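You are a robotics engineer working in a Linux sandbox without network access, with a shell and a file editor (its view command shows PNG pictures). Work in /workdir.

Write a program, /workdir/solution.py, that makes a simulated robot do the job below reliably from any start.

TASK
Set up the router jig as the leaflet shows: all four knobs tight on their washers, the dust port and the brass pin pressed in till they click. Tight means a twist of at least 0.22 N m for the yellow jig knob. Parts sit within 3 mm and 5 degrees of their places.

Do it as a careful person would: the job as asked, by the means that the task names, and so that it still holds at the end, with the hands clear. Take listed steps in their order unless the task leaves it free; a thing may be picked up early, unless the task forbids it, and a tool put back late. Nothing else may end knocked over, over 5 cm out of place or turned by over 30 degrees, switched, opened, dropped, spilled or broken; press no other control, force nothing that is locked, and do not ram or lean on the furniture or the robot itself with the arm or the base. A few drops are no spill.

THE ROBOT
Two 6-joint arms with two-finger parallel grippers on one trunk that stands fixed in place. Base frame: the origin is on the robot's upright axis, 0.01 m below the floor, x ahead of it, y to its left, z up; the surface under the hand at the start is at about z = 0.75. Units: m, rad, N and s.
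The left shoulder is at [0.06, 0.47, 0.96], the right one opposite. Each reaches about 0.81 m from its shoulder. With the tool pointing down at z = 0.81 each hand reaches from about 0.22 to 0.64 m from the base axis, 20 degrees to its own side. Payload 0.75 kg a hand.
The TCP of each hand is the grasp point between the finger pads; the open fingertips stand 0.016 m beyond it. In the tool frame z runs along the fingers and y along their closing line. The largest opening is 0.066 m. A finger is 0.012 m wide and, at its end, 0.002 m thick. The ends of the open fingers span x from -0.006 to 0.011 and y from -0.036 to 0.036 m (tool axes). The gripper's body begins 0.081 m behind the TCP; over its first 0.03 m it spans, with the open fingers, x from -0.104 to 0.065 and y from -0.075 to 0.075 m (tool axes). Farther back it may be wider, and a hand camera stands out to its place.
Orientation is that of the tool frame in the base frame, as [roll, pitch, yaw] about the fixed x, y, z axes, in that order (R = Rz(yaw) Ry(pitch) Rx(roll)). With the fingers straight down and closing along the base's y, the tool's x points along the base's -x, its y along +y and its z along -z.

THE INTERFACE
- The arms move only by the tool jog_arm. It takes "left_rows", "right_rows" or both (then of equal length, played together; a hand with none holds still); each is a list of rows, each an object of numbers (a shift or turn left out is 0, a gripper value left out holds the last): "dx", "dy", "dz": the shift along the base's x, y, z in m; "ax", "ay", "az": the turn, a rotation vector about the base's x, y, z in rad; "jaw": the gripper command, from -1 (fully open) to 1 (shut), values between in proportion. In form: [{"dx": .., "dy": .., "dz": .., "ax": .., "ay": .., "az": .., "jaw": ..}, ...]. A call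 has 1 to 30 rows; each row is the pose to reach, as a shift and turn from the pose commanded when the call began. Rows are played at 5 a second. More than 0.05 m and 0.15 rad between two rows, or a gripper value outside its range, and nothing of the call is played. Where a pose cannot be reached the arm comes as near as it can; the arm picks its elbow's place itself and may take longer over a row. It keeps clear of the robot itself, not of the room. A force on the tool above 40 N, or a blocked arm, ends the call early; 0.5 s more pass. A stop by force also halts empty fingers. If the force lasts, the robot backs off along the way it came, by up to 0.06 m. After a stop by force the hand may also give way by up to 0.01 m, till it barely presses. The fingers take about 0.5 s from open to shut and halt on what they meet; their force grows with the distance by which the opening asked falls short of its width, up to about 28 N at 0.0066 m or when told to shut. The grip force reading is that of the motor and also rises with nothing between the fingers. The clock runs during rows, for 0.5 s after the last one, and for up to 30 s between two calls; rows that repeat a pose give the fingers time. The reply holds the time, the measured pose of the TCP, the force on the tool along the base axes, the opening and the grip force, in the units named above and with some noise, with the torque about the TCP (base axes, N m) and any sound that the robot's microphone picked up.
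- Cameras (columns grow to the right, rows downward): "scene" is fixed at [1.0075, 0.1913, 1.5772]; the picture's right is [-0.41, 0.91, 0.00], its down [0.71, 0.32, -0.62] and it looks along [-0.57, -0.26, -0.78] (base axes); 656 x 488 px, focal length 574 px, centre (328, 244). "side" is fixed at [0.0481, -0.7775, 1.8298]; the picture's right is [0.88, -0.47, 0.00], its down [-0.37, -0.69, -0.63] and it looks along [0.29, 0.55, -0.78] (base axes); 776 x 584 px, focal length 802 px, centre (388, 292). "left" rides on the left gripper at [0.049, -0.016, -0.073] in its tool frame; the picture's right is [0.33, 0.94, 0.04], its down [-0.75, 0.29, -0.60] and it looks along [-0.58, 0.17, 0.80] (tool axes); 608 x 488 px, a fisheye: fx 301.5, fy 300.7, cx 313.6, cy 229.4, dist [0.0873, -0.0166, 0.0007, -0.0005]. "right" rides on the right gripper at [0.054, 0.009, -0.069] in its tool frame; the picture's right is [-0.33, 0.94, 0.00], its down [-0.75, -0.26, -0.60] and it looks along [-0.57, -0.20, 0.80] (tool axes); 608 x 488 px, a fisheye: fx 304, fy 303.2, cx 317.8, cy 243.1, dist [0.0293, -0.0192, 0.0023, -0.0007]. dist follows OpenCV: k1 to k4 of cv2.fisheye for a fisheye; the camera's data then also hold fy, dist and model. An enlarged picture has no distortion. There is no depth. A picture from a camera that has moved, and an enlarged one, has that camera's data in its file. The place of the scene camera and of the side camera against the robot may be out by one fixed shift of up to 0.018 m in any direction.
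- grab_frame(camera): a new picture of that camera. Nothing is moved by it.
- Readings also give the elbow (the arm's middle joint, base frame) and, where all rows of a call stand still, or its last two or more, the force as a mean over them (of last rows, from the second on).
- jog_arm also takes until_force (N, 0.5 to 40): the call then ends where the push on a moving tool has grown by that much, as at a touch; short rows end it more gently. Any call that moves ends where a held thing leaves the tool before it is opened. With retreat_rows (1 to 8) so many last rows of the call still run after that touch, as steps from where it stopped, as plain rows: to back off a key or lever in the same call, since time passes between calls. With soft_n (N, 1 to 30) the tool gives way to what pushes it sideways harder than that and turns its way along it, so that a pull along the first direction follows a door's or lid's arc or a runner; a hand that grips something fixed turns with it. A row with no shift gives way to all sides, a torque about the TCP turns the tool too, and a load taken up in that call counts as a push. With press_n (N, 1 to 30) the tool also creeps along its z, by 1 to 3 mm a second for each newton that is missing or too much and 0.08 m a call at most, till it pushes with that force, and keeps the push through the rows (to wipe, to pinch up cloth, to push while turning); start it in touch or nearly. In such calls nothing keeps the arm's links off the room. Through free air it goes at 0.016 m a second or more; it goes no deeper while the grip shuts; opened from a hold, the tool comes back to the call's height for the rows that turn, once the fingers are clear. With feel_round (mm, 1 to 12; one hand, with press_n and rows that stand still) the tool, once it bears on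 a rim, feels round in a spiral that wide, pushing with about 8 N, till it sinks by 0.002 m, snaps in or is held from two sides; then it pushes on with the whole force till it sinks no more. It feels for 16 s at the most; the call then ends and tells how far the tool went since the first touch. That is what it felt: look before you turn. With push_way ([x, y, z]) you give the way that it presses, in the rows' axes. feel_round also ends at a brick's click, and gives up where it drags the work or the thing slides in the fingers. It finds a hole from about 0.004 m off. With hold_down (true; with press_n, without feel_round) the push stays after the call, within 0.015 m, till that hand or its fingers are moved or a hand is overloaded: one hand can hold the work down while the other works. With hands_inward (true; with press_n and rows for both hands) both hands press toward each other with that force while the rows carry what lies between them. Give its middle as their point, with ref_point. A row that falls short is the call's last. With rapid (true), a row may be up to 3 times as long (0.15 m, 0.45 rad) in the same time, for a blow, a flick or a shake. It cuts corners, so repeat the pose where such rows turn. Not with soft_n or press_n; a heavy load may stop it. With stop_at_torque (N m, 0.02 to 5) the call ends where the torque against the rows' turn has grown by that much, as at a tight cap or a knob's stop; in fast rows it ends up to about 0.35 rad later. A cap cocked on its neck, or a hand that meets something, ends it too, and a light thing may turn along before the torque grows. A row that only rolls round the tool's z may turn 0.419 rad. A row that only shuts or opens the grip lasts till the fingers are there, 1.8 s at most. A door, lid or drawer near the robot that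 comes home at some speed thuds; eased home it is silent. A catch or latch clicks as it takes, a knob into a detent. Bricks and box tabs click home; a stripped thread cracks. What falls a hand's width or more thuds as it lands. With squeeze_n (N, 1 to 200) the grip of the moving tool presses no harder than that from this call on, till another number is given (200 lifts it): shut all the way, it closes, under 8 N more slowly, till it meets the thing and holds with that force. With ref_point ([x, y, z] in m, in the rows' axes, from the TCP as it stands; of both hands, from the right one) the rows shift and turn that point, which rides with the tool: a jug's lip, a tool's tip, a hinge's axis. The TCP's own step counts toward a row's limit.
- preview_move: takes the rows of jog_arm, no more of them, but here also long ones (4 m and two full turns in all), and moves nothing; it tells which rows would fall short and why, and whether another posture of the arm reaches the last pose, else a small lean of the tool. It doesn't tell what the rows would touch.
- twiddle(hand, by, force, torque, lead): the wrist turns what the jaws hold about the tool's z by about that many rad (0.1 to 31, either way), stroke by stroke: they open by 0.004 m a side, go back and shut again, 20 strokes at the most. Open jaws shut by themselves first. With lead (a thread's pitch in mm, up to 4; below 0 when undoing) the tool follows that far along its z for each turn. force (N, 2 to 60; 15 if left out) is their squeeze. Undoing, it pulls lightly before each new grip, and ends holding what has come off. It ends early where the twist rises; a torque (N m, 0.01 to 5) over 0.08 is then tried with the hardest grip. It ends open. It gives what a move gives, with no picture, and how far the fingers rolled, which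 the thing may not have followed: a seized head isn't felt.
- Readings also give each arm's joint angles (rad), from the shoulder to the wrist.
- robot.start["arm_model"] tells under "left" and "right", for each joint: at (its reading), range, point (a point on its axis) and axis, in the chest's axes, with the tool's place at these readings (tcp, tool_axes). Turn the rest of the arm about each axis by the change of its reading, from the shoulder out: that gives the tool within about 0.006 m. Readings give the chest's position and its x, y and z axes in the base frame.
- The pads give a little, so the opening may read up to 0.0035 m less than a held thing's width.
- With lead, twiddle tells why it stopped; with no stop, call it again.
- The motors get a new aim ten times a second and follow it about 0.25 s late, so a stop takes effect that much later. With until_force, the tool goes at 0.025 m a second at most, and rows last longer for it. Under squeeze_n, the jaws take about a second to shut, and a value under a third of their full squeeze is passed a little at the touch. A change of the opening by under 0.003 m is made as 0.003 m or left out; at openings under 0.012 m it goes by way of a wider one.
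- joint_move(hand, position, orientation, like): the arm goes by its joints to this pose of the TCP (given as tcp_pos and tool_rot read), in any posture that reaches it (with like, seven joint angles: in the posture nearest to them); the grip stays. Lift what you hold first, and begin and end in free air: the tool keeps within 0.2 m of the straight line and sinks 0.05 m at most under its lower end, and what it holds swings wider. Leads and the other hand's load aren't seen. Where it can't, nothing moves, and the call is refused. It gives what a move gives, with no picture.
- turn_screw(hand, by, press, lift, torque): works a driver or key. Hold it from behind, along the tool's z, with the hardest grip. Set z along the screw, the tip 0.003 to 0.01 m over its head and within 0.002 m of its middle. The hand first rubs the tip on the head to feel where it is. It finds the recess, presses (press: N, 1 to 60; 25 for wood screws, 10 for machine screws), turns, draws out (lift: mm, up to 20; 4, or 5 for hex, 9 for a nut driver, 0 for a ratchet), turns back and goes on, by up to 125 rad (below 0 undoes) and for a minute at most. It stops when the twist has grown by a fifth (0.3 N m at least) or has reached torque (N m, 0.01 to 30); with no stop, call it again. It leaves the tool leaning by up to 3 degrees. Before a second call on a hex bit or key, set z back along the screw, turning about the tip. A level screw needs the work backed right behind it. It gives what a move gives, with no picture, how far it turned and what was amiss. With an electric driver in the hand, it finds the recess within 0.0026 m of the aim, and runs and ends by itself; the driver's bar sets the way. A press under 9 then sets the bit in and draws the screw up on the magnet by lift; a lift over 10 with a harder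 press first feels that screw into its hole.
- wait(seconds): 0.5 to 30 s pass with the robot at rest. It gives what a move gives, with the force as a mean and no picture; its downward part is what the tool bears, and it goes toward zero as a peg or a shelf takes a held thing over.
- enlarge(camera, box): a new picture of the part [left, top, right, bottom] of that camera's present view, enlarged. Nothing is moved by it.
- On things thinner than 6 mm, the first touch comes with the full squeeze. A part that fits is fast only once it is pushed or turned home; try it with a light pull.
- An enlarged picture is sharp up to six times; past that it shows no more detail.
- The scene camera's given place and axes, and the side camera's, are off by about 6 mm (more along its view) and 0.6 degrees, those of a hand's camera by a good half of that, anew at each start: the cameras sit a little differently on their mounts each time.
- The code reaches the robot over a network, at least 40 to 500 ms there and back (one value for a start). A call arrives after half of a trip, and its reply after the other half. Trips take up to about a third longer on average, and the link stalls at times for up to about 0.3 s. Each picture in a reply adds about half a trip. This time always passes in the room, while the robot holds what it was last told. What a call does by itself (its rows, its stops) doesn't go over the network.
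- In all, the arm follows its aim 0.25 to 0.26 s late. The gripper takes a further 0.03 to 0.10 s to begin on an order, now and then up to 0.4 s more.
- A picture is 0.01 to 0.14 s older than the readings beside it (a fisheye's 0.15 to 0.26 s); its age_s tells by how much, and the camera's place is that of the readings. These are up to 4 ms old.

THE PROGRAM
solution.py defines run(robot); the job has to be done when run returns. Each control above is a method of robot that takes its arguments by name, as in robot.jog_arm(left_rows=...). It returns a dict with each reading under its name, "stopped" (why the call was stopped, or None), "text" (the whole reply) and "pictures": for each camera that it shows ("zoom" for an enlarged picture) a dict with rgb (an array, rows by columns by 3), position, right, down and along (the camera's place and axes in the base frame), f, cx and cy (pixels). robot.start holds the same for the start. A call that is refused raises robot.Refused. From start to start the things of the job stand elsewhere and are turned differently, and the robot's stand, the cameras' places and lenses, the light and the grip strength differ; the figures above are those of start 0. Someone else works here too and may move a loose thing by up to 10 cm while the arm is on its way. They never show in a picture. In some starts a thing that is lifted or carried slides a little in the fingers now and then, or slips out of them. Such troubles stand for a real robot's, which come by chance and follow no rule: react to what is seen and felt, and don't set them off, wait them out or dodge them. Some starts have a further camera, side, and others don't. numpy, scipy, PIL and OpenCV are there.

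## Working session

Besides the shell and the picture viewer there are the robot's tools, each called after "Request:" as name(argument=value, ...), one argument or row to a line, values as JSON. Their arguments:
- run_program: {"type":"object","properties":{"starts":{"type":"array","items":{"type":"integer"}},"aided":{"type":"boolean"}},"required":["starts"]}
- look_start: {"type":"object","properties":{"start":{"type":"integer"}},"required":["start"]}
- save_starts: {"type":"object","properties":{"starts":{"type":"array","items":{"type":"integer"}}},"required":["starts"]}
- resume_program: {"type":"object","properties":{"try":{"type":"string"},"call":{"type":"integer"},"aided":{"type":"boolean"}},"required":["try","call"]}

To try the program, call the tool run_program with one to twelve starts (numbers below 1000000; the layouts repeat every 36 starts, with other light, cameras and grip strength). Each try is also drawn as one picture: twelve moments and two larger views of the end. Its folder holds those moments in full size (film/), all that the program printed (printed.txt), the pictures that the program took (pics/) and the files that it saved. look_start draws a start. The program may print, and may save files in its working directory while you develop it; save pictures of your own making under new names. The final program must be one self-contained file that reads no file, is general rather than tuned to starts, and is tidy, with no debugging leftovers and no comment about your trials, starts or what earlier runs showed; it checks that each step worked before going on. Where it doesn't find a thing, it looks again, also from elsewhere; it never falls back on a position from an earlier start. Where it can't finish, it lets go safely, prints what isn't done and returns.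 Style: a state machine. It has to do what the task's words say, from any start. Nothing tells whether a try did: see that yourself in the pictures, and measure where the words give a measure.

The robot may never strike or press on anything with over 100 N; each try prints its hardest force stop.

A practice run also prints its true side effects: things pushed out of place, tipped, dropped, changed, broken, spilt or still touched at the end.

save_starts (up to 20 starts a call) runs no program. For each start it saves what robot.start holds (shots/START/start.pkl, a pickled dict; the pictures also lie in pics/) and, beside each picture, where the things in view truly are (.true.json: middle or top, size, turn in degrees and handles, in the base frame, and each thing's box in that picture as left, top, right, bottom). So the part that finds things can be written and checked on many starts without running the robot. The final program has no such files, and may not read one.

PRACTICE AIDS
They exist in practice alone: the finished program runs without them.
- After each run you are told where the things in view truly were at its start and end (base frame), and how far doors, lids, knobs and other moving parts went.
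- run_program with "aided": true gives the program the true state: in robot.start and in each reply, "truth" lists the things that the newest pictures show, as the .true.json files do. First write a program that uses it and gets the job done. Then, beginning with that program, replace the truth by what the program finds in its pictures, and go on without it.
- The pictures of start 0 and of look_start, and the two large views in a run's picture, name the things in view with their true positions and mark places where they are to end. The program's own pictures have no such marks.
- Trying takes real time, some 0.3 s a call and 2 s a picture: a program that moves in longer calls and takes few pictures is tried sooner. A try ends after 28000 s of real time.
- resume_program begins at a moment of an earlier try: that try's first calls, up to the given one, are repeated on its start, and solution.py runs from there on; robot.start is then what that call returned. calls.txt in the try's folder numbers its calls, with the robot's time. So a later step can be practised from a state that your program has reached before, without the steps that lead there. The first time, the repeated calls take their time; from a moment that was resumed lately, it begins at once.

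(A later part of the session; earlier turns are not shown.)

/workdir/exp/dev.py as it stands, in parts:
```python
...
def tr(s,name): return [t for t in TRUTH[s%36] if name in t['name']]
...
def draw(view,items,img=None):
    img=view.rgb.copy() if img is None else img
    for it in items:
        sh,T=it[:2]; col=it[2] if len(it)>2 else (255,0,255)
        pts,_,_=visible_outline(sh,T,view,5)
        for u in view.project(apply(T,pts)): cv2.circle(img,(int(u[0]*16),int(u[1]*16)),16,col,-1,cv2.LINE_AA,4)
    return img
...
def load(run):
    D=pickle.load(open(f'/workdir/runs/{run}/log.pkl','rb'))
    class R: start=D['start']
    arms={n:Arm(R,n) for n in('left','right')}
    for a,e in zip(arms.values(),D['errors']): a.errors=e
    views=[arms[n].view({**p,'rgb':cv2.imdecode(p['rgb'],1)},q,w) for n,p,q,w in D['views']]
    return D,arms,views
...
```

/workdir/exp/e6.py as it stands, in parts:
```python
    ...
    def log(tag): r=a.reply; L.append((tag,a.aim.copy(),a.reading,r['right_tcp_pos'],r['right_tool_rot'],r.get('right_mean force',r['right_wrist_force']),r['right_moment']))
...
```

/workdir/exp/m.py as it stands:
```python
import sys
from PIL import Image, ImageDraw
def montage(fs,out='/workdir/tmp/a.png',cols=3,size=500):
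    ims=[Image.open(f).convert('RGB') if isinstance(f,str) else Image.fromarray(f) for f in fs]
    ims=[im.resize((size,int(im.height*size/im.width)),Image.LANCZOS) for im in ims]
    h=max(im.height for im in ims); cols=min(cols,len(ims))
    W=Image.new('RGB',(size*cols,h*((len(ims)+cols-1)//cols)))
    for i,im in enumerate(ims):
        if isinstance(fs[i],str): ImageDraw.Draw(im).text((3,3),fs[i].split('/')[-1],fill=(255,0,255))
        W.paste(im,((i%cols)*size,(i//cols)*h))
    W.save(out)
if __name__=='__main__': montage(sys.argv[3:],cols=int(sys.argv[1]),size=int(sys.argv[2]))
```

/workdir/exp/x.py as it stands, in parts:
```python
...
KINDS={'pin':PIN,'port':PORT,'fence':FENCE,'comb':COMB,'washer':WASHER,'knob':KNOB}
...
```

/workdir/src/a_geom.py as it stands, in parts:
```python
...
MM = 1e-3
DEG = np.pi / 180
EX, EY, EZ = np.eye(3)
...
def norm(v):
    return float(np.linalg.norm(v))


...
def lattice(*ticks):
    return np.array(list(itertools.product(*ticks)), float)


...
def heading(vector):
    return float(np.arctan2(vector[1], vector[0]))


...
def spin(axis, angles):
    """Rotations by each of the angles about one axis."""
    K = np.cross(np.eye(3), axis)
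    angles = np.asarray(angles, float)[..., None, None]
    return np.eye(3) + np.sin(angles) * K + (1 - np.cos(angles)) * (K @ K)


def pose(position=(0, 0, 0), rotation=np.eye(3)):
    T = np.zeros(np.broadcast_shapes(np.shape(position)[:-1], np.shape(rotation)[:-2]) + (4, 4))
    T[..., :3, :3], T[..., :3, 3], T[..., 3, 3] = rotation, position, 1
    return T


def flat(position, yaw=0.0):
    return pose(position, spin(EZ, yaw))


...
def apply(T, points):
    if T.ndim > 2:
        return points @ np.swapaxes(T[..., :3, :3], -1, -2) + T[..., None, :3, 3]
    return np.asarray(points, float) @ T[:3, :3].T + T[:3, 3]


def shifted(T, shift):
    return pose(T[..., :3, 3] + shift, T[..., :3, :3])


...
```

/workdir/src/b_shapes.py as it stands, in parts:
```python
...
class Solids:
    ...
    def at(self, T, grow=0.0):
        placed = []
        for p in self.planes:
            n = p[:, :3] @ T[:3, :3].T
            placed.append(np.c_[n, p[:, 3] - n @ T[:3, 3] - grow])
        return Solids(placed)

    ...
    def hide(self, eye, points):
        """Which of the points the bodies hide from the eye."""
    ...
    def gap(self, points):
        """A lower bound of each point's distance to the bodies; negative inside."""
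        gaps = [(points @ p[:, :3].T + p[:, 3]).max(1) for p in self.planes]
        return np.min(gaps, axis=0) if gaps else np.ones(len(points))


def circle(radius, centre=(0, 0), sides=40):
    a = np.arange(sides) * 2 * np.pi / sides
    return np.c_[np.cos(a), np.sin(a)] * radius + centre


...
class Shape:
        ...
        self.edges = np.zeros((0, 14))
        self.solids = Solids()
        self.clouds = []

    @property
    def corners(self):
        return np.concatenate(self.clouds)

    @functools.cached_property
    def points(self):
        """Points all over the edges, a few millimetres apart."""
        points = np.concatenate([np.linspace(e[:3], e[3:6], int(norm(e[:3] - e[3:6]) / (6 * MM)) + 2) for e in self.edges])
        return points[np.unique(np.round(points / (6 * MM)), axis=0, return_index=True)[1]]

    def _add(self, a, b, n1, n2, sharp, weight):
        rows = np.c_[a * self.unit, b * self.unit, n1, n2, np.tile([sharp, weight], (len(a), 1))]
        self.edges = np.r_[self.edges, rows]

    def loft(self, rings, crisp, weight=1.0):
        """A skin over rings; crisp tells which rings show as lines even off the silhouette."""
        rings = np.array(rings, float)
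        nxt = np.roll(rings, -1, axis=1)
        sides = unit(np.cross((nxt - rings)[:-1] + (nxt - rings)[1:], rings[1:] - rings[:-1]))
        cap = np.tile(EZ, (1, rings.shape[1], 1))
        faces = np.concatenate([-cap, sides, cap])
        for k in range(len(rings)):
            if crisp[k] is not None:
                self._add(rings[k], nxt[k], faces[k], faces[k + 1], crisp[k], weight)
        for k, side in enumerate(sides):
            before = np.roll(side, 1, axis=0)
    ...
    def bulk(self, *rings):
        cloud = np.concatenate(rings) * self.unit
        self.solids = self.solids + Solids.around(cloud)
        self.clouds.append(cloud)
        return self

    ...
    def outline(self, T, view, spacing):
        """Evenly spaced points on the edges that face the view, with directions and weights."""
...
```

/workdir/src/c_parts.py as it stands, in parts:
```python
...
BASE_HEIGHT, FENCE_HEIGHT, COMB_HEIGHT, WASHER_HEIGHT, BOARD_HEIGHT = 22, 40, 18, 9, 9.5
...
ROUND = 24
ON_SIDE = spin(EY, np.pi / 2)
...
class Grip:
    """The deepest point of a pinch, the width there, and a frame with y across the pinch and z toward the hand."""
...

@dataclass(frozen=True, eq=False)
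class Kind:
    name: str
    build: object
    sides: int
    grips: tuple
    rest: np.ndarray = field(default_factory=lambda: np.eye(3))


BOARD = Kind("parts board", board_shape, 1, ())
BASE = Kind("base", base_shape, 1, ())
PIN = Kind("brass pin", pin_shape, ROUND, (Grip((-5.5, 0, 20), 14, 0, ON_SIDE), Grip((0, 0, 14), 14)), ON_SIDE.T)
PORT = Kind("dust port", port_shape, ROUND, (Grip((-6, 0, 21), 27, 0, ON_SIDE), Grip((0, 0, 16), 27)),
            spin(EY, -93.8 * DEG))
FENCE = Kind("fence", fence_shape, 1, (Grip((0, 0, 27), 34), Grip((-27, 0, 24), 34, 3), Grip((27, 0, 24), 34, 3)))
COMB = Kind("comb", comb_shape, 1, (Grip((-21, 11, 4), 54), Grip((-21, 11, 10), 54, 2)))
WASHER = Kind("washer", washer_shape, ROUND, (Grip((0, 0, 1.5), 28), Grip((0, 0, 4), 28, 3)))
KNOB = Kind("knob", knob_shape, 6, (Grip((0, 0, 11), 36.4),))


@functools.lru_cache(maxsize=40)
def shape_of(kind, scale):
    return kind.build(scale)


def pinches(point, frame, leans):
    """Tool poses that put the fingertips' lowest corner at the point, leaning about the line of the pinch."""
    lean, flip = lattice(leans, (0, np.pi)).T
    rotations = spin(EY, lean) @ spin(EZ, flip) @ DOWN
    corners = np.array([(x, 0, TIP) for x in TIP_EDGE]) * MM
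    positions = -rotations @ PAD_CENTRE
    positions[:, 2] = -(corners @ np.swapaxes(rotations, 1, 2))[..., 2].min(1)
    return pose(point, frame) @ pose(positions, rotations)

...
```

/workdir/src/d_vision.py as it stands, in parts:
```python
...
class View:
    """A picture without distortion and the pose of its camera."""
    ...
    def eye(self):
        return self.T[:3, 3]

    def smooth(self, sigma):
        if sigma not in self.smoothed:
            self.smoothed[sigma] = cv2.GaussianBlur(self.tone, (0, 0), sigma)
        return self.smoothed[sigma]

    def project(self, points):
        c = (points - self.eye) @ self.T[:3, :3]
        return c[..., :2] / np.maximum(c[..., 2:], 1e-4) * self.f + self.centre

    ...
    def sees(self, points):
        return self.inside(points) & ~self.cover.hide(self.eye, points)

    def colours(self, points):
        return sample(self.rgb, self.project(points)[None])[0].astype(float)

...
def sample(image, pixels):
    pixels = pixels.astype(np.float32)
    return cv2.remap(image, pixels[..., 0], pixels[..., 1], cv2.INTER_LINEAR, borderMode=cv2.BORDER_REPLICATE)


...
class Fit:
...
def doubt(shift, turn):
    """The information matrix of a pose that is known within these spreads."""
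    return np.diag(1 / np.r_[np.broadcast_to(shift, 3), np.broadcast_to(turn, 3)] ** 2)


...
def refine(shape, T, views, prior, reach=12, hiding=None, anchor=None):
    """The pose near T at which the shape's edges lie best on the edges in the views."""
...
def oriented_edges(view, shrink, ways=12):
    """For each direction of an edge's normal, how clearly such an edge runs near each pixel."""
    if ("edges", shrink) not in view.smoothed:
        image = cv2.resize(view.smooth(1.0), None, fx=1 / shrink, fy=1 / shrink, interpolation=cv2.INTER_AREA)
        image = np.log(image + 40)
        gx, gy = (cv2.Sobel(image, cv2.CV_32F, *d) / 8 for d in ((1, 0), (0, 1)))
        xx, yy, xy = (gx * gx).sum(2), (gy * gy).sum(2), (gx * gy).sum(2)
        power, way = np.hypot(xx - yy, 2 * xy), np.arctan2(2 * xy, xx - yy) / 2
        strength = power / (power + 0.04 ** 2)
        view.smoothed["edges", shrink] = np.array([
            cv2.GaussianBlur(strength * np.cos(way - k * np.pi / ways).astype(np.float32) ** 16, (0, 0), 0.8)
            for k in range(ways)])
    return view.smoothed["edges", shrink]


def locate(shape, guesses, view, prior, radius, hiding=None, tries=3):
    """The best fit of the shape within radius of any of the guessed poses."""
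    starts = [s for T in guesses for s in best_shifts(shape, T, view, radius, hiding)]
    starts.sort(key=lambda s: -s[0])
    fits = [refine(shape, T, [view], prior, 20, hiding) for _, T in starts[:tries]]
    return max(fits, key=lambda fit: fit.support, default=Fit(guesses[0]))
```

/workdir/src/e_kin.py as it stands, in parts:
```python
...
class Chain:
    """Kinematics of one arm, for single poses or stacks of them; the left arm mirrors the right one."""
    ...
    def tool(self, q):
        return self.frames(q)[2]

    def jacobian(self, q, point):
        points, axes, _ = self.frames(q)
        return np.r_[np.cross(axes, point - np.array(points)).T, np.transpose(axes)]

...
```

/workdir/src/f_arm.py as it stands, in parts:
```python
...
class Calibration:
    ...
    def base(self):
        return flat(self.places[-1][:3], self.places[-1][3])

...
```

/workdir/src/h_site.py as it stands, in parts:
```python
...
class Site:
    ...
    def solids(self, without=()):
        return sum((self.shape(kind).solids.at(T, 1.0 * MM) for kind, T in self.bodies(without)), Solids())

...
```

View /workdir/tmp/a.png

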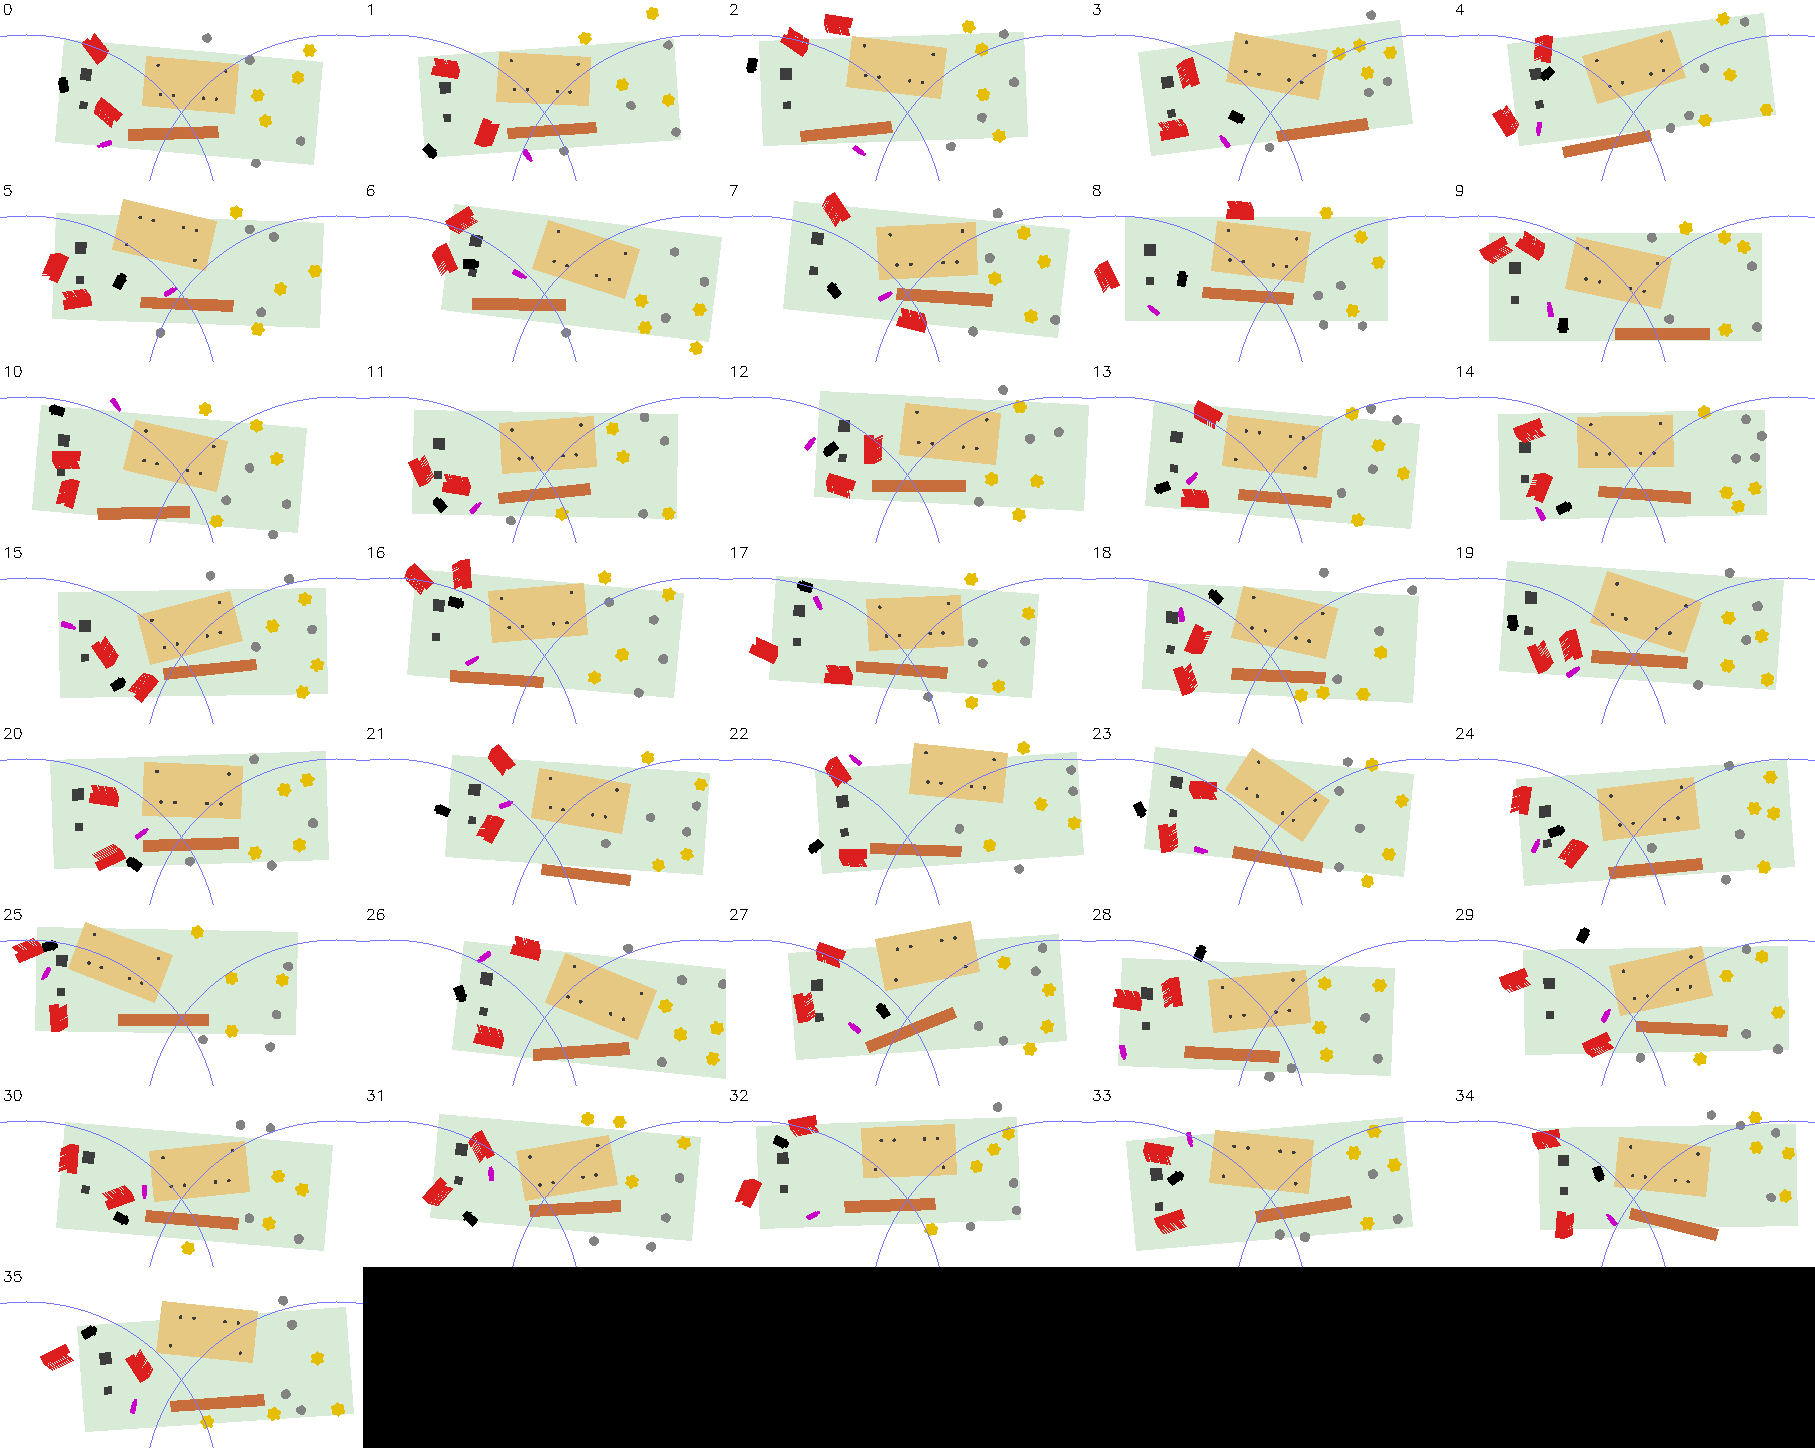

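```bash
cd /workdir; cat > /tmp/an.py <<'E'
exec(open('/workdir/exp/dev.py').read())
import json
C={}
for s in range(36):
    st=pickle.load(open(f'shots/{s}/start.pkl','rb'))
    for cam,p in st['pictures'].items():
        fn=glob.glob(f'shots/{s}/pics/*{cam}.true.json')
        if not fn: continue
        J=json.load(open(fn[0])); J=J if isinstance(J,list) else J.get('things',J)
        if s==0 and cam=='left': print(str(J)[:500])
        if cam in('left','right'): continue
        for t in J:
            b=[v for k,v in t.items() if 'box' in k]
            if not b: continue
            l,tp,r,bt=b[0]; cx,cy=(l+r)/2,(tp+bt)/2; w,h=(r-l)*.2+.5,(bt-tp)*.2+.5
            px=p['rgb'][int(cy-h):int(cy+h)+1,int(cx-w):int(cx+w)+1].reshape(-1,3)
            if len(px): C.setdefault(t['name'],[]).append(np.median(px,0))
for k,v in C.items():
    v=np.log(np.array(v)+10); f=np.c_[v[:,0]-v[:,1],v[:,1]-v[:,2],np.exp(v.mean(1))-10]
    print(k,len(v),*np.percentile(f,[15,50,85],axis=0).T)
D,arms,views=load('007_start5')
print([(v.rgb.shape,round(v.f)) for v in views[:3]])
montage([pickle.load(open(f'shots/{s}/start.pkl','rb'))['pictures']['scene']['rgb'] for s in (3,14,22,31)]+[views[i].rgb for i in (0,1,4,12)],cols=4,size=420)
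E
python3 /tmp/an.py
```

```text
[{'name': 'router jig base', 'centre': [0.492, -0.027, 0.799], 'size': [0.281, 0.15, 0.081], 'yaw': -95.0, 'tilt': 0, 'foot_top_z': [0.759, 0.839], 'box': [43, 47, 266, 244]}, {'name': 'beech jig fence', 'centre': [0.345, 0.025, 0.778], 'size': [0.271, 0.032, 0.037], 'yaw': -88.0, 'tilt': 0, 'foot_top_z': [0.759, 0.796], 'box': [62, -4, 321, 130]}, {'name': 'red feather comb', 'centre': [0.602, 0.259, 0.767], 'size': [0.081, 0.051, 0.017], 'yaw': -141.0, 'tilt': 0, 'foot_top_z': [0.759, 0.776], 
router jig base 72 [-0.    0.03  0.1 ] [0.09 0.17 0.24] [201.14 225.47 242.09]
beech jig fence 72 [0.12 0.25 0.37] [0.15 0.3  0.42] [100.87 126.78 162.56]
red feather comb 144 [0.59 0.77 0.87] [0.   0.08 0.24] [102.45 128.31 147.87]
thick nylon washer 280 [-0.01  0.    0.04] [-0.01  0.01  0.05] [228.85 247.05 254.  ]
yellow jig knob 280 [0.01 0.09 0.18] [0.51 0.64 0.8 ] [156.76 185.14 202.78]
dust port 71 [0.01 0.06 0.13] [-0.04  0.01  0.08] [52.87 69.31 79.29]
brass starting pin 71 [0.11 0.17 0.26] [0.36 0.49 0.64] [ 98.28 114.6  143.79]
router jig parts board 72 [-0.1 -0.   0.1] [0.08 0.14 0.2 ] [103.09 122.99 199.56]
router jig leaflet 8 [0.02 0.04 0.08] [-0.    0.07  0.16] [208.18 226.65 245.53]
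blue work t-shirt 2 [-0.06 -0.04 -0.02] [-0.12 -0.09 -0.06] [ 97.16 111.97 126.79]
[((608, 608, 3), 246), ((608, 608, 3), 246), ((608, 608, 3), 246)]
```

View /workdir/tmp/a.png

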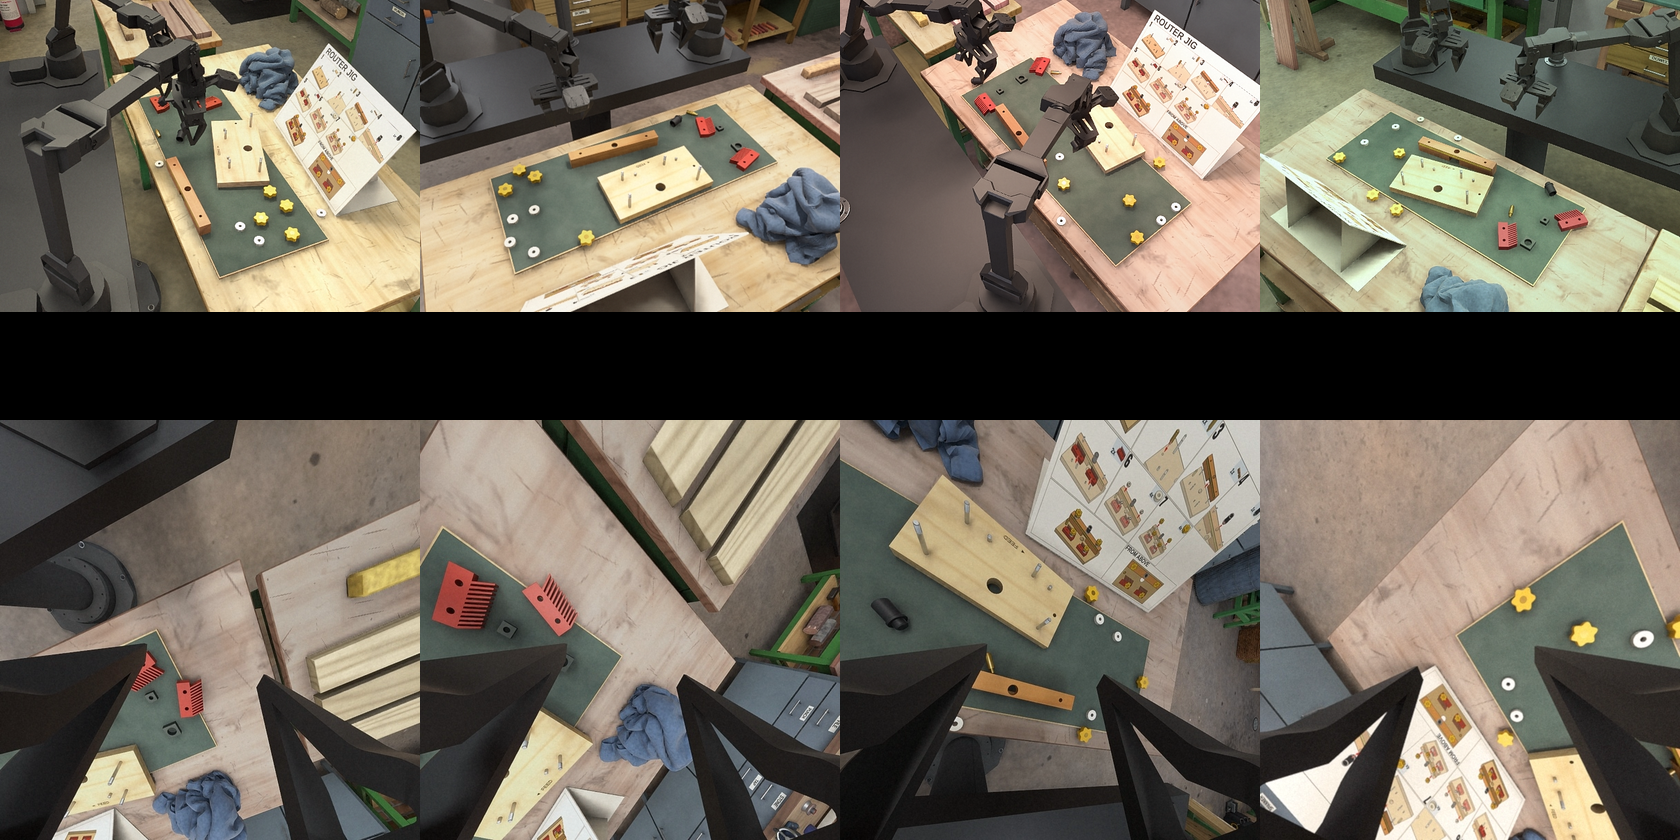

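```bash
cd /workdir; cat > /tmp/an.py <<'E'
exec(open('/workdir/exp/dev.py').read())
L=pickle.load(open('/workdir/runs/009_start9/log.pkl','rb'))
ch=Chain([.06,-.47,.96])
A=np.array([l[1] for l in L]);Q=np.array([l[2] for l in L])
tau=np.array([ch.jacobian(l[2],ch.tool(l[2])[:3,3]).T@np.r_[l[5],l[6]] for l in L])
for j in range(6):
    x=A[:,j]-Q[:,j]; p=np.polyfit(x,tau[:,j],1); print(j+1,p,'res',np.std(tau[:,j]-np.polyval(p,x)).round(3),'range',x.min().round(4),x.max().round(4),tau[:,j].min().round(2),tau[:,j].max().round(2))
img=np.full((300,1800,3),255,np.uint8)
for j in range(6):
    x=A[:,j]-Q[:,j]; y=tau[:,j]
    for a,b in zip((x-x.min())/np.ptp(x),(y-y.min())/np.ptp(y)): cv2.circle(img,(int(300*j+20+a*260),int(280-b*260)),2,(0,0,255),-1)
cv2.imwrite('tmp/a.png',img)
E
python3 /tmp/an.py
```

```text
1 [-58.45  -0.01] res 0.269 range -0.0053 0.0047 -0.72 0.81
2 [-1.9   0.26] res 0.835 range -0.0539 -0.0029 -2.19 1.87
3 [-180.33    0.56] res 1.632 range -0.014 0.004 -4.01 4.07
4 [-18.32   0.01] res 0.108 range -0.008 0.005 -0.33 0.37
5 [-130.22    0.45] res 1.007 range -0.0141 0.0109 -2.68 2.73
6 [-2.97  0.01] res 0.024 range -0.0088 0.0092 -0.06 0.07
```

View /workdir/tmp/a.png

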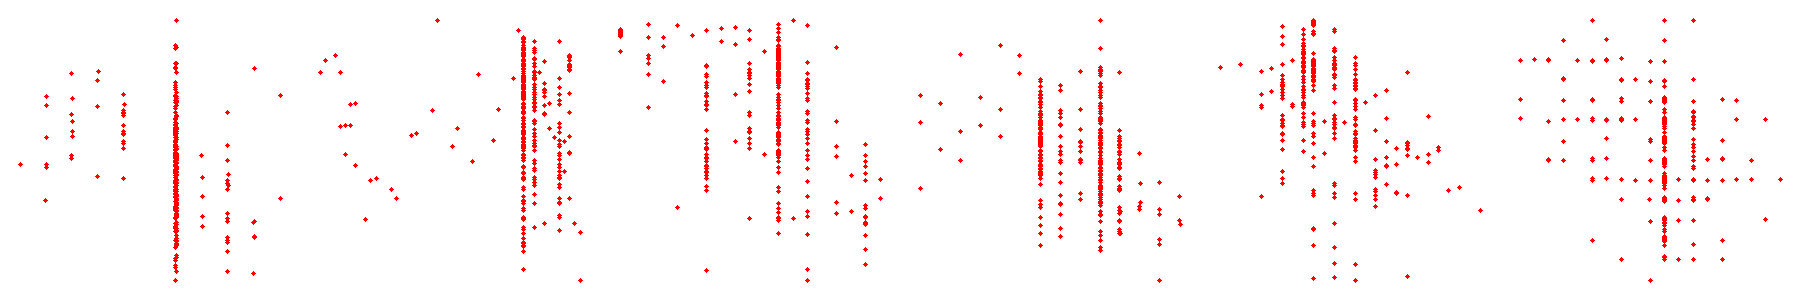

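```bash
cd /workdir; python3 - <<'E'
import re
def sub(f,a,b):
    s=open(f).read(); assert s.count(a)==1,(f,a,s.count(a)); open(f,'w').write(s.replace(a,b))
# shapes
sub('src/b_shapes.py','''    def _add(self''','''    @functools.cached_property
    def inner(self):
        """Points spread evenly through the bulk."""
        points = lattice(*np.linspace(self.corners.min(0), self.corners.max(0), 9)[1:-1].T)
        return points[self.solids.gap(points) < -MM]

    def include(self, other, spot, weight):
        """Adds another shape that stands at this spot."""
        shift, edges = np.array(spot) * self.unit, other.edges.copy()
        edges[:, :6] += np.tile(shift, 2)
        edges[:, 13] *= weight
        self.edges, self.solids = np.r_[self.edges, edges], self.solids + other.solids.at(pose(shift))

    def _add(self''')
s=open('src/c_parts.py').read()
a=s.index('@dataclass(frozen=True, eq=False)\nclass Kind'); b=s.index('@functools.lru_cache(maxsize=40)\ndef shape_of')
s=s[:a]+'''@dataclass(frozen=True, eq=False)
class Kind:
    """A kind of part. Its tint is the range of log(red/green), log(green/blue) and brightness;
    lies lists the ways it can lie, the usual one first."""
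    name: str
    build: object
    sides: int
    tint: tuple
    grips: tuple = ()
    lies: tuple = (np.eye(3),)


BOARD = Kind("parts board", board_shape, 1, ((-0.3, 0.03), (-0.1, 0.2), (40, 135)))
BASE = Kind("base", base_shape, 1, ((-0.05, 0.22), (0.05, 0.5), (120, 255)))
PIN = Kind("brass pin", pin_shape, ROUND, ((0.03, 0.4), (0.35, 1.1), (60, 190)),
           (Grip((-5.5, 0, 20), 14, 0, ON_SIDE), Grip((0, 0, 14), 14)), (ON_SIDE.T, spin(EX, np.pi)))
PORT = Kind("dust port", port_shape, ROUND, ((-0.1, 0.2), (-0.15, 0.2), (5, 65)),
            (Grip((-6, 0, 21), 27, 0, ON_SIDE), Grip((0, 0, 16), 27)),
            (spin(EY, -93.8 * DEG), np.eye(3), spin(EX, np.pi)))
FENCE = Kind("fence", fence_shape, 1, ((0.2, 0.6), (0.2, 0.75), (70, 210)),
             (Grip((0, 0, 27), 34), Grip((-27, 0, 24), 34, 3), Grip((27, 0, 24), 34, 3)))
COMB = Kind("comb", comb_shape, 1, ((0.55, 1.5), (-0.15, 0.35), (50, 190)),
            (Grip((-21, 11, 4), 54), Grip((-21, 11, 10), 54, 2)))
WASHER = Kind("washer", washer_shape, ROUND, ((-0.08, 0.12), (-0.08, 0.12), (165, 255)),
              (Grip((0, 0, 1.5), 28), Grip((0, 0, 4), 28, 3)), (np.eye(3), ON_SIDE.T))
KNOB = Kind("knob", knob_shape, 6, ((0.0, 0.4), (0.55, 2.0), (70, 220)),
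            (Grip((0, 0, 11), 36.4), Grip((0, 0, 10), 42, 7, spin(EZ, np.pi / 2))),
            tuple(spin(EX, angle * DEG) for angle in (0, 51, 90, 180)))


'''+s[b:]
s=s.replace('''    return kind.build(scale)

''','''    return kind.build(scale)


def lying(shape, rotations, spot):
    """Poses with these rotations that rest on the level of the spot, with their middles over it."""
    corners = shape.corners @ np.swapaxes(rotations, -1, -2)
    middle = (corners.min(-2) + corners.max(-2)) / 2
    middle[..., 2] = corners[..., 2].min(-1)
    return pose(spot - middle, rotations)

''')
open('src/c_parts.py','w').write(s)
sub('src/d_vision.py','''    if ("edges", shrink) not in view.smoothed:''','''    if ("edges", shrink) not in view.smoothed:''')
E
cat > src/d_w_find.py <<'E'

# ---------------------------------------------------------------- finding things in pictures

def likeness(kind, rgb):
    """How well each colour suits this kind of thing, from 0 to 1."""
    red, green, blue = np.moveaxis(np.log(np.asarray(rgb, np.float32) + 10), -1, 0)
    features = np.stack([red - green, green - blue, (red + green + blue) / 3], -1)
    low, high = np.array([*kind.tint[:2], np.log(np.add(kind.tint[2], 10))], np.float32).T
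    excess = np.maximum(np.maximum(low - features, features - high), 0) / np.float32([0.06, 0.09, 0.2])
    return np.exp(-0.5 * (excess ** 2).sum(-1))


def tint_match(kind, shape, T, view, hiding):
    points = apply(T, shape.inner)
    points = points[view.sees(points) & ~hiding.hide(view.eye, points)]
    return float(likeness(kind, view.colours(points)).mean()) if len(points) else 0.0


def overhead(view, centre, half, cell):
    """The view redrawn as a plan of the level of the centre, and the mask of what it shows."""
    ticks = np.arange(-round(half / cell), round(half / cell) + 1) * cell
    x, y = np.meshgrid(ticks, -ticks)
    points = centre + np.stack([x, y, 0 * x], -1)
    blur = max(0.5, round(0.8 * cell * view.f / norm(centre - view.eye)) / 2)
    cx, cy = (view.eye - points[0, 0])[:2] * [1, -1] / cell + 0.5
    picture = dict(rgb=sample(view.smooth(blur), view.project(points)), f=(view.eye - centre)[2] / cell, cx=cx, cy=cy)
    return View(picture, pose(view.eye, spin(EX, np.pi))), view.sees(points.reshape(-1, 3)).reshape(x.shape)


def candidates(kind, shape, view, centre, half, lies, count):
    """The likeliest poses of a thing that lies within half of the centre, with their scores."""
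    radius = norm(np.ptp(shape.corners, axis=0)[:2]) / 2
    cell = max(1.5 * MM, radius / 30)
    plan, shown = overhead(view, centre + EZ * np.ptp(shape.inner[:, 2]) * 0.7, half + radius + 0.04, cell)
    edges = oriented_edges(plan, 1) * cv2.erode(shown.astype(np.uint8), np.ones((3, 3)))
    tint = likeness(kind, plan.rgb) * shown
    reach = round(half / cell)

    def gather(layers, pixels, weights):
        spots = np.clip(np.rint(pixels).astype(int), reach, len(shown) - reach - 1)
        return sum(layer[v - reach:v + reach + 1, u - reach:u + reach + 1] * np.float32(weight)
                   for layer, (u, v), weight in zip(layers, spots, weights / weights.sum()))

    poses, scores = [], []
    for lie in lies:
        sides = kind.sides if abs(lie[2, 2]) > 0.99 else 1
        turns = int(2 * np.pi / sides * radius / (3 * cell) / (1 + 3 * (sides == ROUND))) + 1
        for T in lying(shape, spin(EZ, np.arange(turns) * 2 * np.pi / sides / turns) @ lie, centre):
            points, directions, weights = shape.outline(T, plan, 2.5 if kind.sides > 1 else 5)
            world, inner = apply(T, points), apply(T, shape.inner[::len(shape.inner) // 20 + 1])
            normals = plan.normals(world, directions @ T[:3, :3].T)
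            ways = np.rint(np.arctan2(normals[:, 1], normals[:, 0]) / np.pi * len(edges)).astype(int) % len(edges)
            poses.append(T)
            scores.append(gather([edges[k] for k in ways], plan.project(world), weights)
                          * gather([tint] * len(inner), plan.project(inner), np.ones(len(inner))))
    best, which = np.max(scores, axis=0), np.argmax(scores, axis=0)
    apart = 2 * round(0.7 * radius / cell) + 1
    peaks = np.where(best >= cv2.dilate(best, np.ones((apart, apart))), best, 0)
    rows, columns = np.unravel_index(np.argsort(-peaks, axis=None)[:count], peaks.shape)
    return [(peaks[v, u], shifted(poses[which[v, u]], np.array([u - reach, reach - v, 0]) * cell))
            for v, u in zip(rows, columns) if peaks[v, u] > 0]


def find_base(views, centre, scale):
    """The base's pose by the view that shows it best, and how well it shows."""
    shape, fits = shape_of(BASE, scale), []
    found = [(*c, view) for view in views for c in candidates(BASE, shape, view, centre, 0.3, BASE.lies, 2)]
    for _, T, view in sorted(found, key=lambda c: -c[0])[:4]:
        for guess in (T, T @ flat((0, 0, 0), np.pi)):
            fit = locate(shape, [guess], view, doubt(0.02, 0.1), 0.02, tries=2)
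            fits.append(refine(shape, fit.T, [view], doubt(0.02, 0.1), 12))
    return max(fits, key=lambda fit: fit.support * min(fit.points / 150, 1), default=Fit(np.eye(4)))


def find_board(views, base, scale, hiding):
    """The pose of the board that the base stands on."""
    shape, cell, half = shape_of(BOARD, scale), 0.008, 0.8
    centre = base[:3, 3] - EZ * BASE_HEIGHT * shape.unit
    plans = [overhead(view, centre, half, cell) for view in views]
    votes = sum((likeness(BOARD, plan.rgb) - 0.5) * shown for plan, shown in plans)
    votes = (votes / np.maximum(sum(shown for _, shown in plans), 1)).astype(np.float32)
    x, y = np.meshgrid(*[np.arange(-64, 65) * cell] * 2)
    size, middle, guesses = shape.corners.max(0), len(votes) // 2, []
    for yaw in np.arange(0, 180, 2) * DEG:
        along, across = x * np.cos(yaw) - y * np.sin(yaw), x * np.sin(yaw) + y * np.cos(yaw)
        outside = np.maximum(np.abs(along) - size[0], np.abs(across) - size[1])
        scores = cv2.filter2D(votes, -1, (-np.sign(outside) * (np.abs(outside) < 0.04)).astype(np.float32))
        near = scores[middle - 35:middle + 36, middle - 35:middle + 36]
        v, u = np.unravel_index(near.argmax(), near.shape)
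        guesses.append((near.max(), flat(centre + np.array([u - 35, 35 - v, 0]) * cell, yaw)))
    T = max(guesses, key=lambda guess: guess[0])[1]
    prior = doubt([0.02, 0.02, 0.2 * MM], [0.0005, 0.0005, 0.05])
    fits = [refine(shape, T @ flat((0, 0, 0), turn), views, prior, 12, hiding) for turn in (0, np.pi)]
    return max(fits, key=lambda fit: fit.support)

E
sed -i "s/k\.rest/k.lies[0]/g" exp/dev.py exp/x.py
cat > /tmp/an.py <<'E'
exec(open('/workdir/exp/dev.py').read())
for run,s in(('007_start0',0),('007_start5',5)):
    D,arms,views=load(run); b=tr(s,'base')[0]; bd=tr(s,'board')[0]
    E=[a.errors for a in arms.values()]
    for a in arms.values(): a.errors=np.zeros(12)
    raw=[v.source[0].view(*v.source[1:]) for v in views]
    for idx in([4,2],[15,13],[3],[14],[0]):
        t=time.time(); f=find_base([raw[i] for i in idx],np.array([.5,0,.75]),.96)
        print(idx,round(f.support,2),f.points,(f.T[:2,3]-b['centre'][:2])*1e3,heading(f.T[:,0])/DEG-b['yaw'],round(time.time()-t,1))
    B=flat(D['place'][:3],D['place'][3]); sc=D['scale']
    t=time.time(); f=find_board(views[:5]+views[11:16],B,sc,shape_of(BASE,sc).solids.at(B,.002)); print('board',f.support,f.points,(f.T[:3,3]-bd['centre'])*1e3,heading(f.T[:,0])/DEG-bd['yaw'],time.time()-t)
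    for i,(x,y) in zip([0,1,2,3,11,12,13,14],[(.33,.42),(.56,.40),(.58,.18),(.32,.14),(.33,-.42),(.56,-.40),(.58,-.18),(.32,-.14)]):
        t=time.time(); out=[]
        for n,k in KINDS.items():
            for sc_,T in candidates(k,shape_of(k,sc),views[i],np.array([x,y,f.T[2,3]]),.17,k.lies[:1],4):
                m=apply(T,shape_of(k,sc).inner.mean(0)); d=min(norm(m[:2]-t_['centre'][:2]) for t_ in tr(s,n))
                if sc_>.08 or d<.015: out.append(f"{n}:{sc_:.2f}{'*' if d<.015 else ''}")
        print(i,round(time.time()-t,1),' '.join(out))
E
python3 /tmp/an.py
```

```text
[4, 2] 0.92 173 [-2.21 -0.68] 1.2074552005054215 1.3
[15, 13] 0.93 190 [  3.98 -10.47] 0.7667534193513887 1.1
[3] 0.93 197 [-3.28  2.75] 0.7808570771260293 0.5
[14] 0.85 213 [10.69 -5.94] 1.6707312236649017 0.5
[0] 0.84 143 [  0.88 -17.12] 0.7615332655433349 0.5
board 0.749332567878791 1468 [ 4.77  1.62 -2.41] 0.5521590959217519 0.7736377716064453
0 1.2 pin:0.45 pin:0.44 pin:0.41 pin:0.41 port:0.36* port:0.19 port:0.17 port:0.17 fence:0.27 fence:0.22 comb:0.18 washer:0.13 washer:0.12 washer:0.11 washer:0.11 knob:0.17 knob:0.16 knob:0.13
1 1.1 pin:0.22 pin:0.22 pin:0.21 pin:0.21 port:0.27* port:0.27 port:0.21 port:0.18 fence:0.24 fence:0.14 fence:0.12 fence:0.09 comb:0.43* comb:0.37* washer:0.21 washer:0.13 washer:0.12 washer:0.11
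2 1.0 pin:0.18 pin:0.17 pin:0.17 pin:0.16 port:0.24 port:0.21 port:0.20 port:0.20 fence:0.14 fence:0.14 fence:0.13 fence:0.12 comb:0.31* comb:0.31* washer:0.14 washer:0.11 washer:0.11 washer:0.10
3 1.1 pin:0.52 pin:0.49 pin:0.47 pin:0.44 port:0.32 port:0.27 port:0.24 port:0.24 fence:0.40 comb:0.48* washer:0.19 washer:0.15 washer:0.11 washer:0.11
11 1.0 pin:0.20 pin:0.19 pin:0.17 pin:0.15 port:0.35 port:0.34 port:0.33 port:0.33 fence:0.15 washer:0.72* washer:0.16 washer:0.16 washer:0.16 knob:0.10* knob:0.06*
12 1.1 pin:0.31 pin:0.27 pin:0.27 pin:0.26 fence:0.20 fence:0.17 fence:0.17 fence:0.15 washer:0.15 washer:0.14 washer:0.14 washer:0.13 knob:0.51* knob:0.40* knob:0.20* knob:0.09
13 1.1 pin:0.39 pin:0.39 pin:0.36 pin:0.35 port:0.15 port:0.14 port:0.13 port:0.13 fence:0.32 washer:0.65* washer:0.61* washer:0.15 washer:0.14 knob:0.62* knob:0.26* knob:0.15 knob:0.10
14 1.0 pin:0.19 pin:0.19 pin:0.19 pin:0.18 port:0.36 port:0.35 port:0.34 port:0.34 fence:0.15 washer:0.57* washer:0.20 washer:0.20 washer:0.19 knob:0.42* knob:0.40*
[4, 2] 0.96 264 [-17.89  18.24] 2.4750446290848345 1.1
[15, 13] 0.92 205 [-11.66  -2.26] 3.281214929820038 1.0
[3] 0.96 224 [-22.88  14.56] 1.6563648168980905 0.6
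[14] 0.51 157 [ 198.55 -203.71] -158.33983400394484 0.5
[0] 0.35 197 [ 35.16 165.6 ] 18.71886092697119 0.5
board 0.7565633848598503 1323 [-1.16 -0.39 -2.34] -0.401562187243357 0.7214365005493164
0 1.1 pin:0.18 pin:0.16 pin:0.15 pin:0.15 port:0.32 port:0.32 port:0.28 port:0.28 fence:0.25 comb:0.46* comb:0.11 washer:0.22 washer:0.17 washer:0.16 washer:0.14
1 1.0 port:0.31 port:0.20 port:0.17 port:0.16 fence:0.19 fence:0.08 comb:0.51* comb:0.47* washer:0.19 washer:0.15 washer:0.14 washer:0.14
2 1.0 pin:0.52* pin:0.25 pin:0.24 pin:0.24 port:0.28 port:0.24 port:0.20 port:0.19 fence:0.09 fence:0.08 comb:0.10 comb:0.10 washer:0.25 washer:0.17 washer:0.16 washer:0.15
3 1.1 pin:0.45 pin:0.44* pin:0.43 pin:0.43 port:0.35* port:0.30 port:0.27 port:0.27 fence:0.61* comb:0.38* washer:0.66* washer:0.15 washer:0.15 washer:0.15 knob:0.08 knob:0.08
11 1.1 pin:0.30 pin:0.29 pin:0.29 pin:0.23 port:0.37 port:0.32 port:0.28 port:0.28 fence:0.13 washer:0.12 washer:0.11 washer:0.10 washer:0.10 knob:0.60* knob:0.37*
12 1.0 pin:0.41 pin:0.33 pin:0.30 pin:0.29 fence:0.21 fence:0.10 washer:0.71* washer:0.18 washer:0.17 washer:0.17 knob:0.62* knob:0.59* knob:0.12 knob:0.12
13 1.0 pin:0.52 pin:0.49 pin:0.48 pin:0.45 port:0.25 port:0.23 port:0.22 port:0.19 fence:0.23 fence:0.23 comb:0.09 washer:0.72* washer:0.70* washer:0.17 washer:0.16 knob:0.64* knob:0.50* knob:0.13 knob:0.12
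14 1.1 pin:0.44 pin:0.40 pin:0.38 pin:0.38 port:0.33 port:0.33 port:0.32 port:0.31 fence:0.67 washer:0.70* washer:0.13 washer:0.12 washer:0.12 knob:0.66* knob:0.52* knob:0.10
```

```bash
cd /workdir; cat > /tmp/an.py <<'E'
exec(open('/workdir/exp/dev.py').read())
ims=[]
for run,s,I in(('007_start0',0,(0,3,4,5)),('007_start5',5,(2,3,6,7))):
    D,arms,views=load(run); sc=D['scale']
    for j,(i,(x,y)) in enumerate(zip([0,1,2,3,11,12,13,14],[(.33,.42),(.56,.40),(.58,.18),(.32,.14),(.33,-.42),(.56,-.40),(.58,-.18),(.32,-.14)])):
        if j not in I: continue
        c=np.array([x,y,D['place'][2]-.021]); pl,sh=overhead(views[i],c+EZ*.007,.2,.001); im=(pl.rgb*(.4+.6*sh[...,None])).astype(np.uint8)
        for n,col in(('pin',(255,0,255)),('port',(0,255,255)),('fence',(0,0,255))):
            k=KINDS[n]
            for sc_,T in candidates(k,shape_of(k,sc),views[i],c,.17,k.lies[:1],3):
                if sc_>.25: im=draw(pl,[(shape_of(k,sc),T,col)],im)
        ims.append(im)
montage(ims,cols=4,size=400)
E
python3 /tmp/an.py
```

```text
(no output)
```

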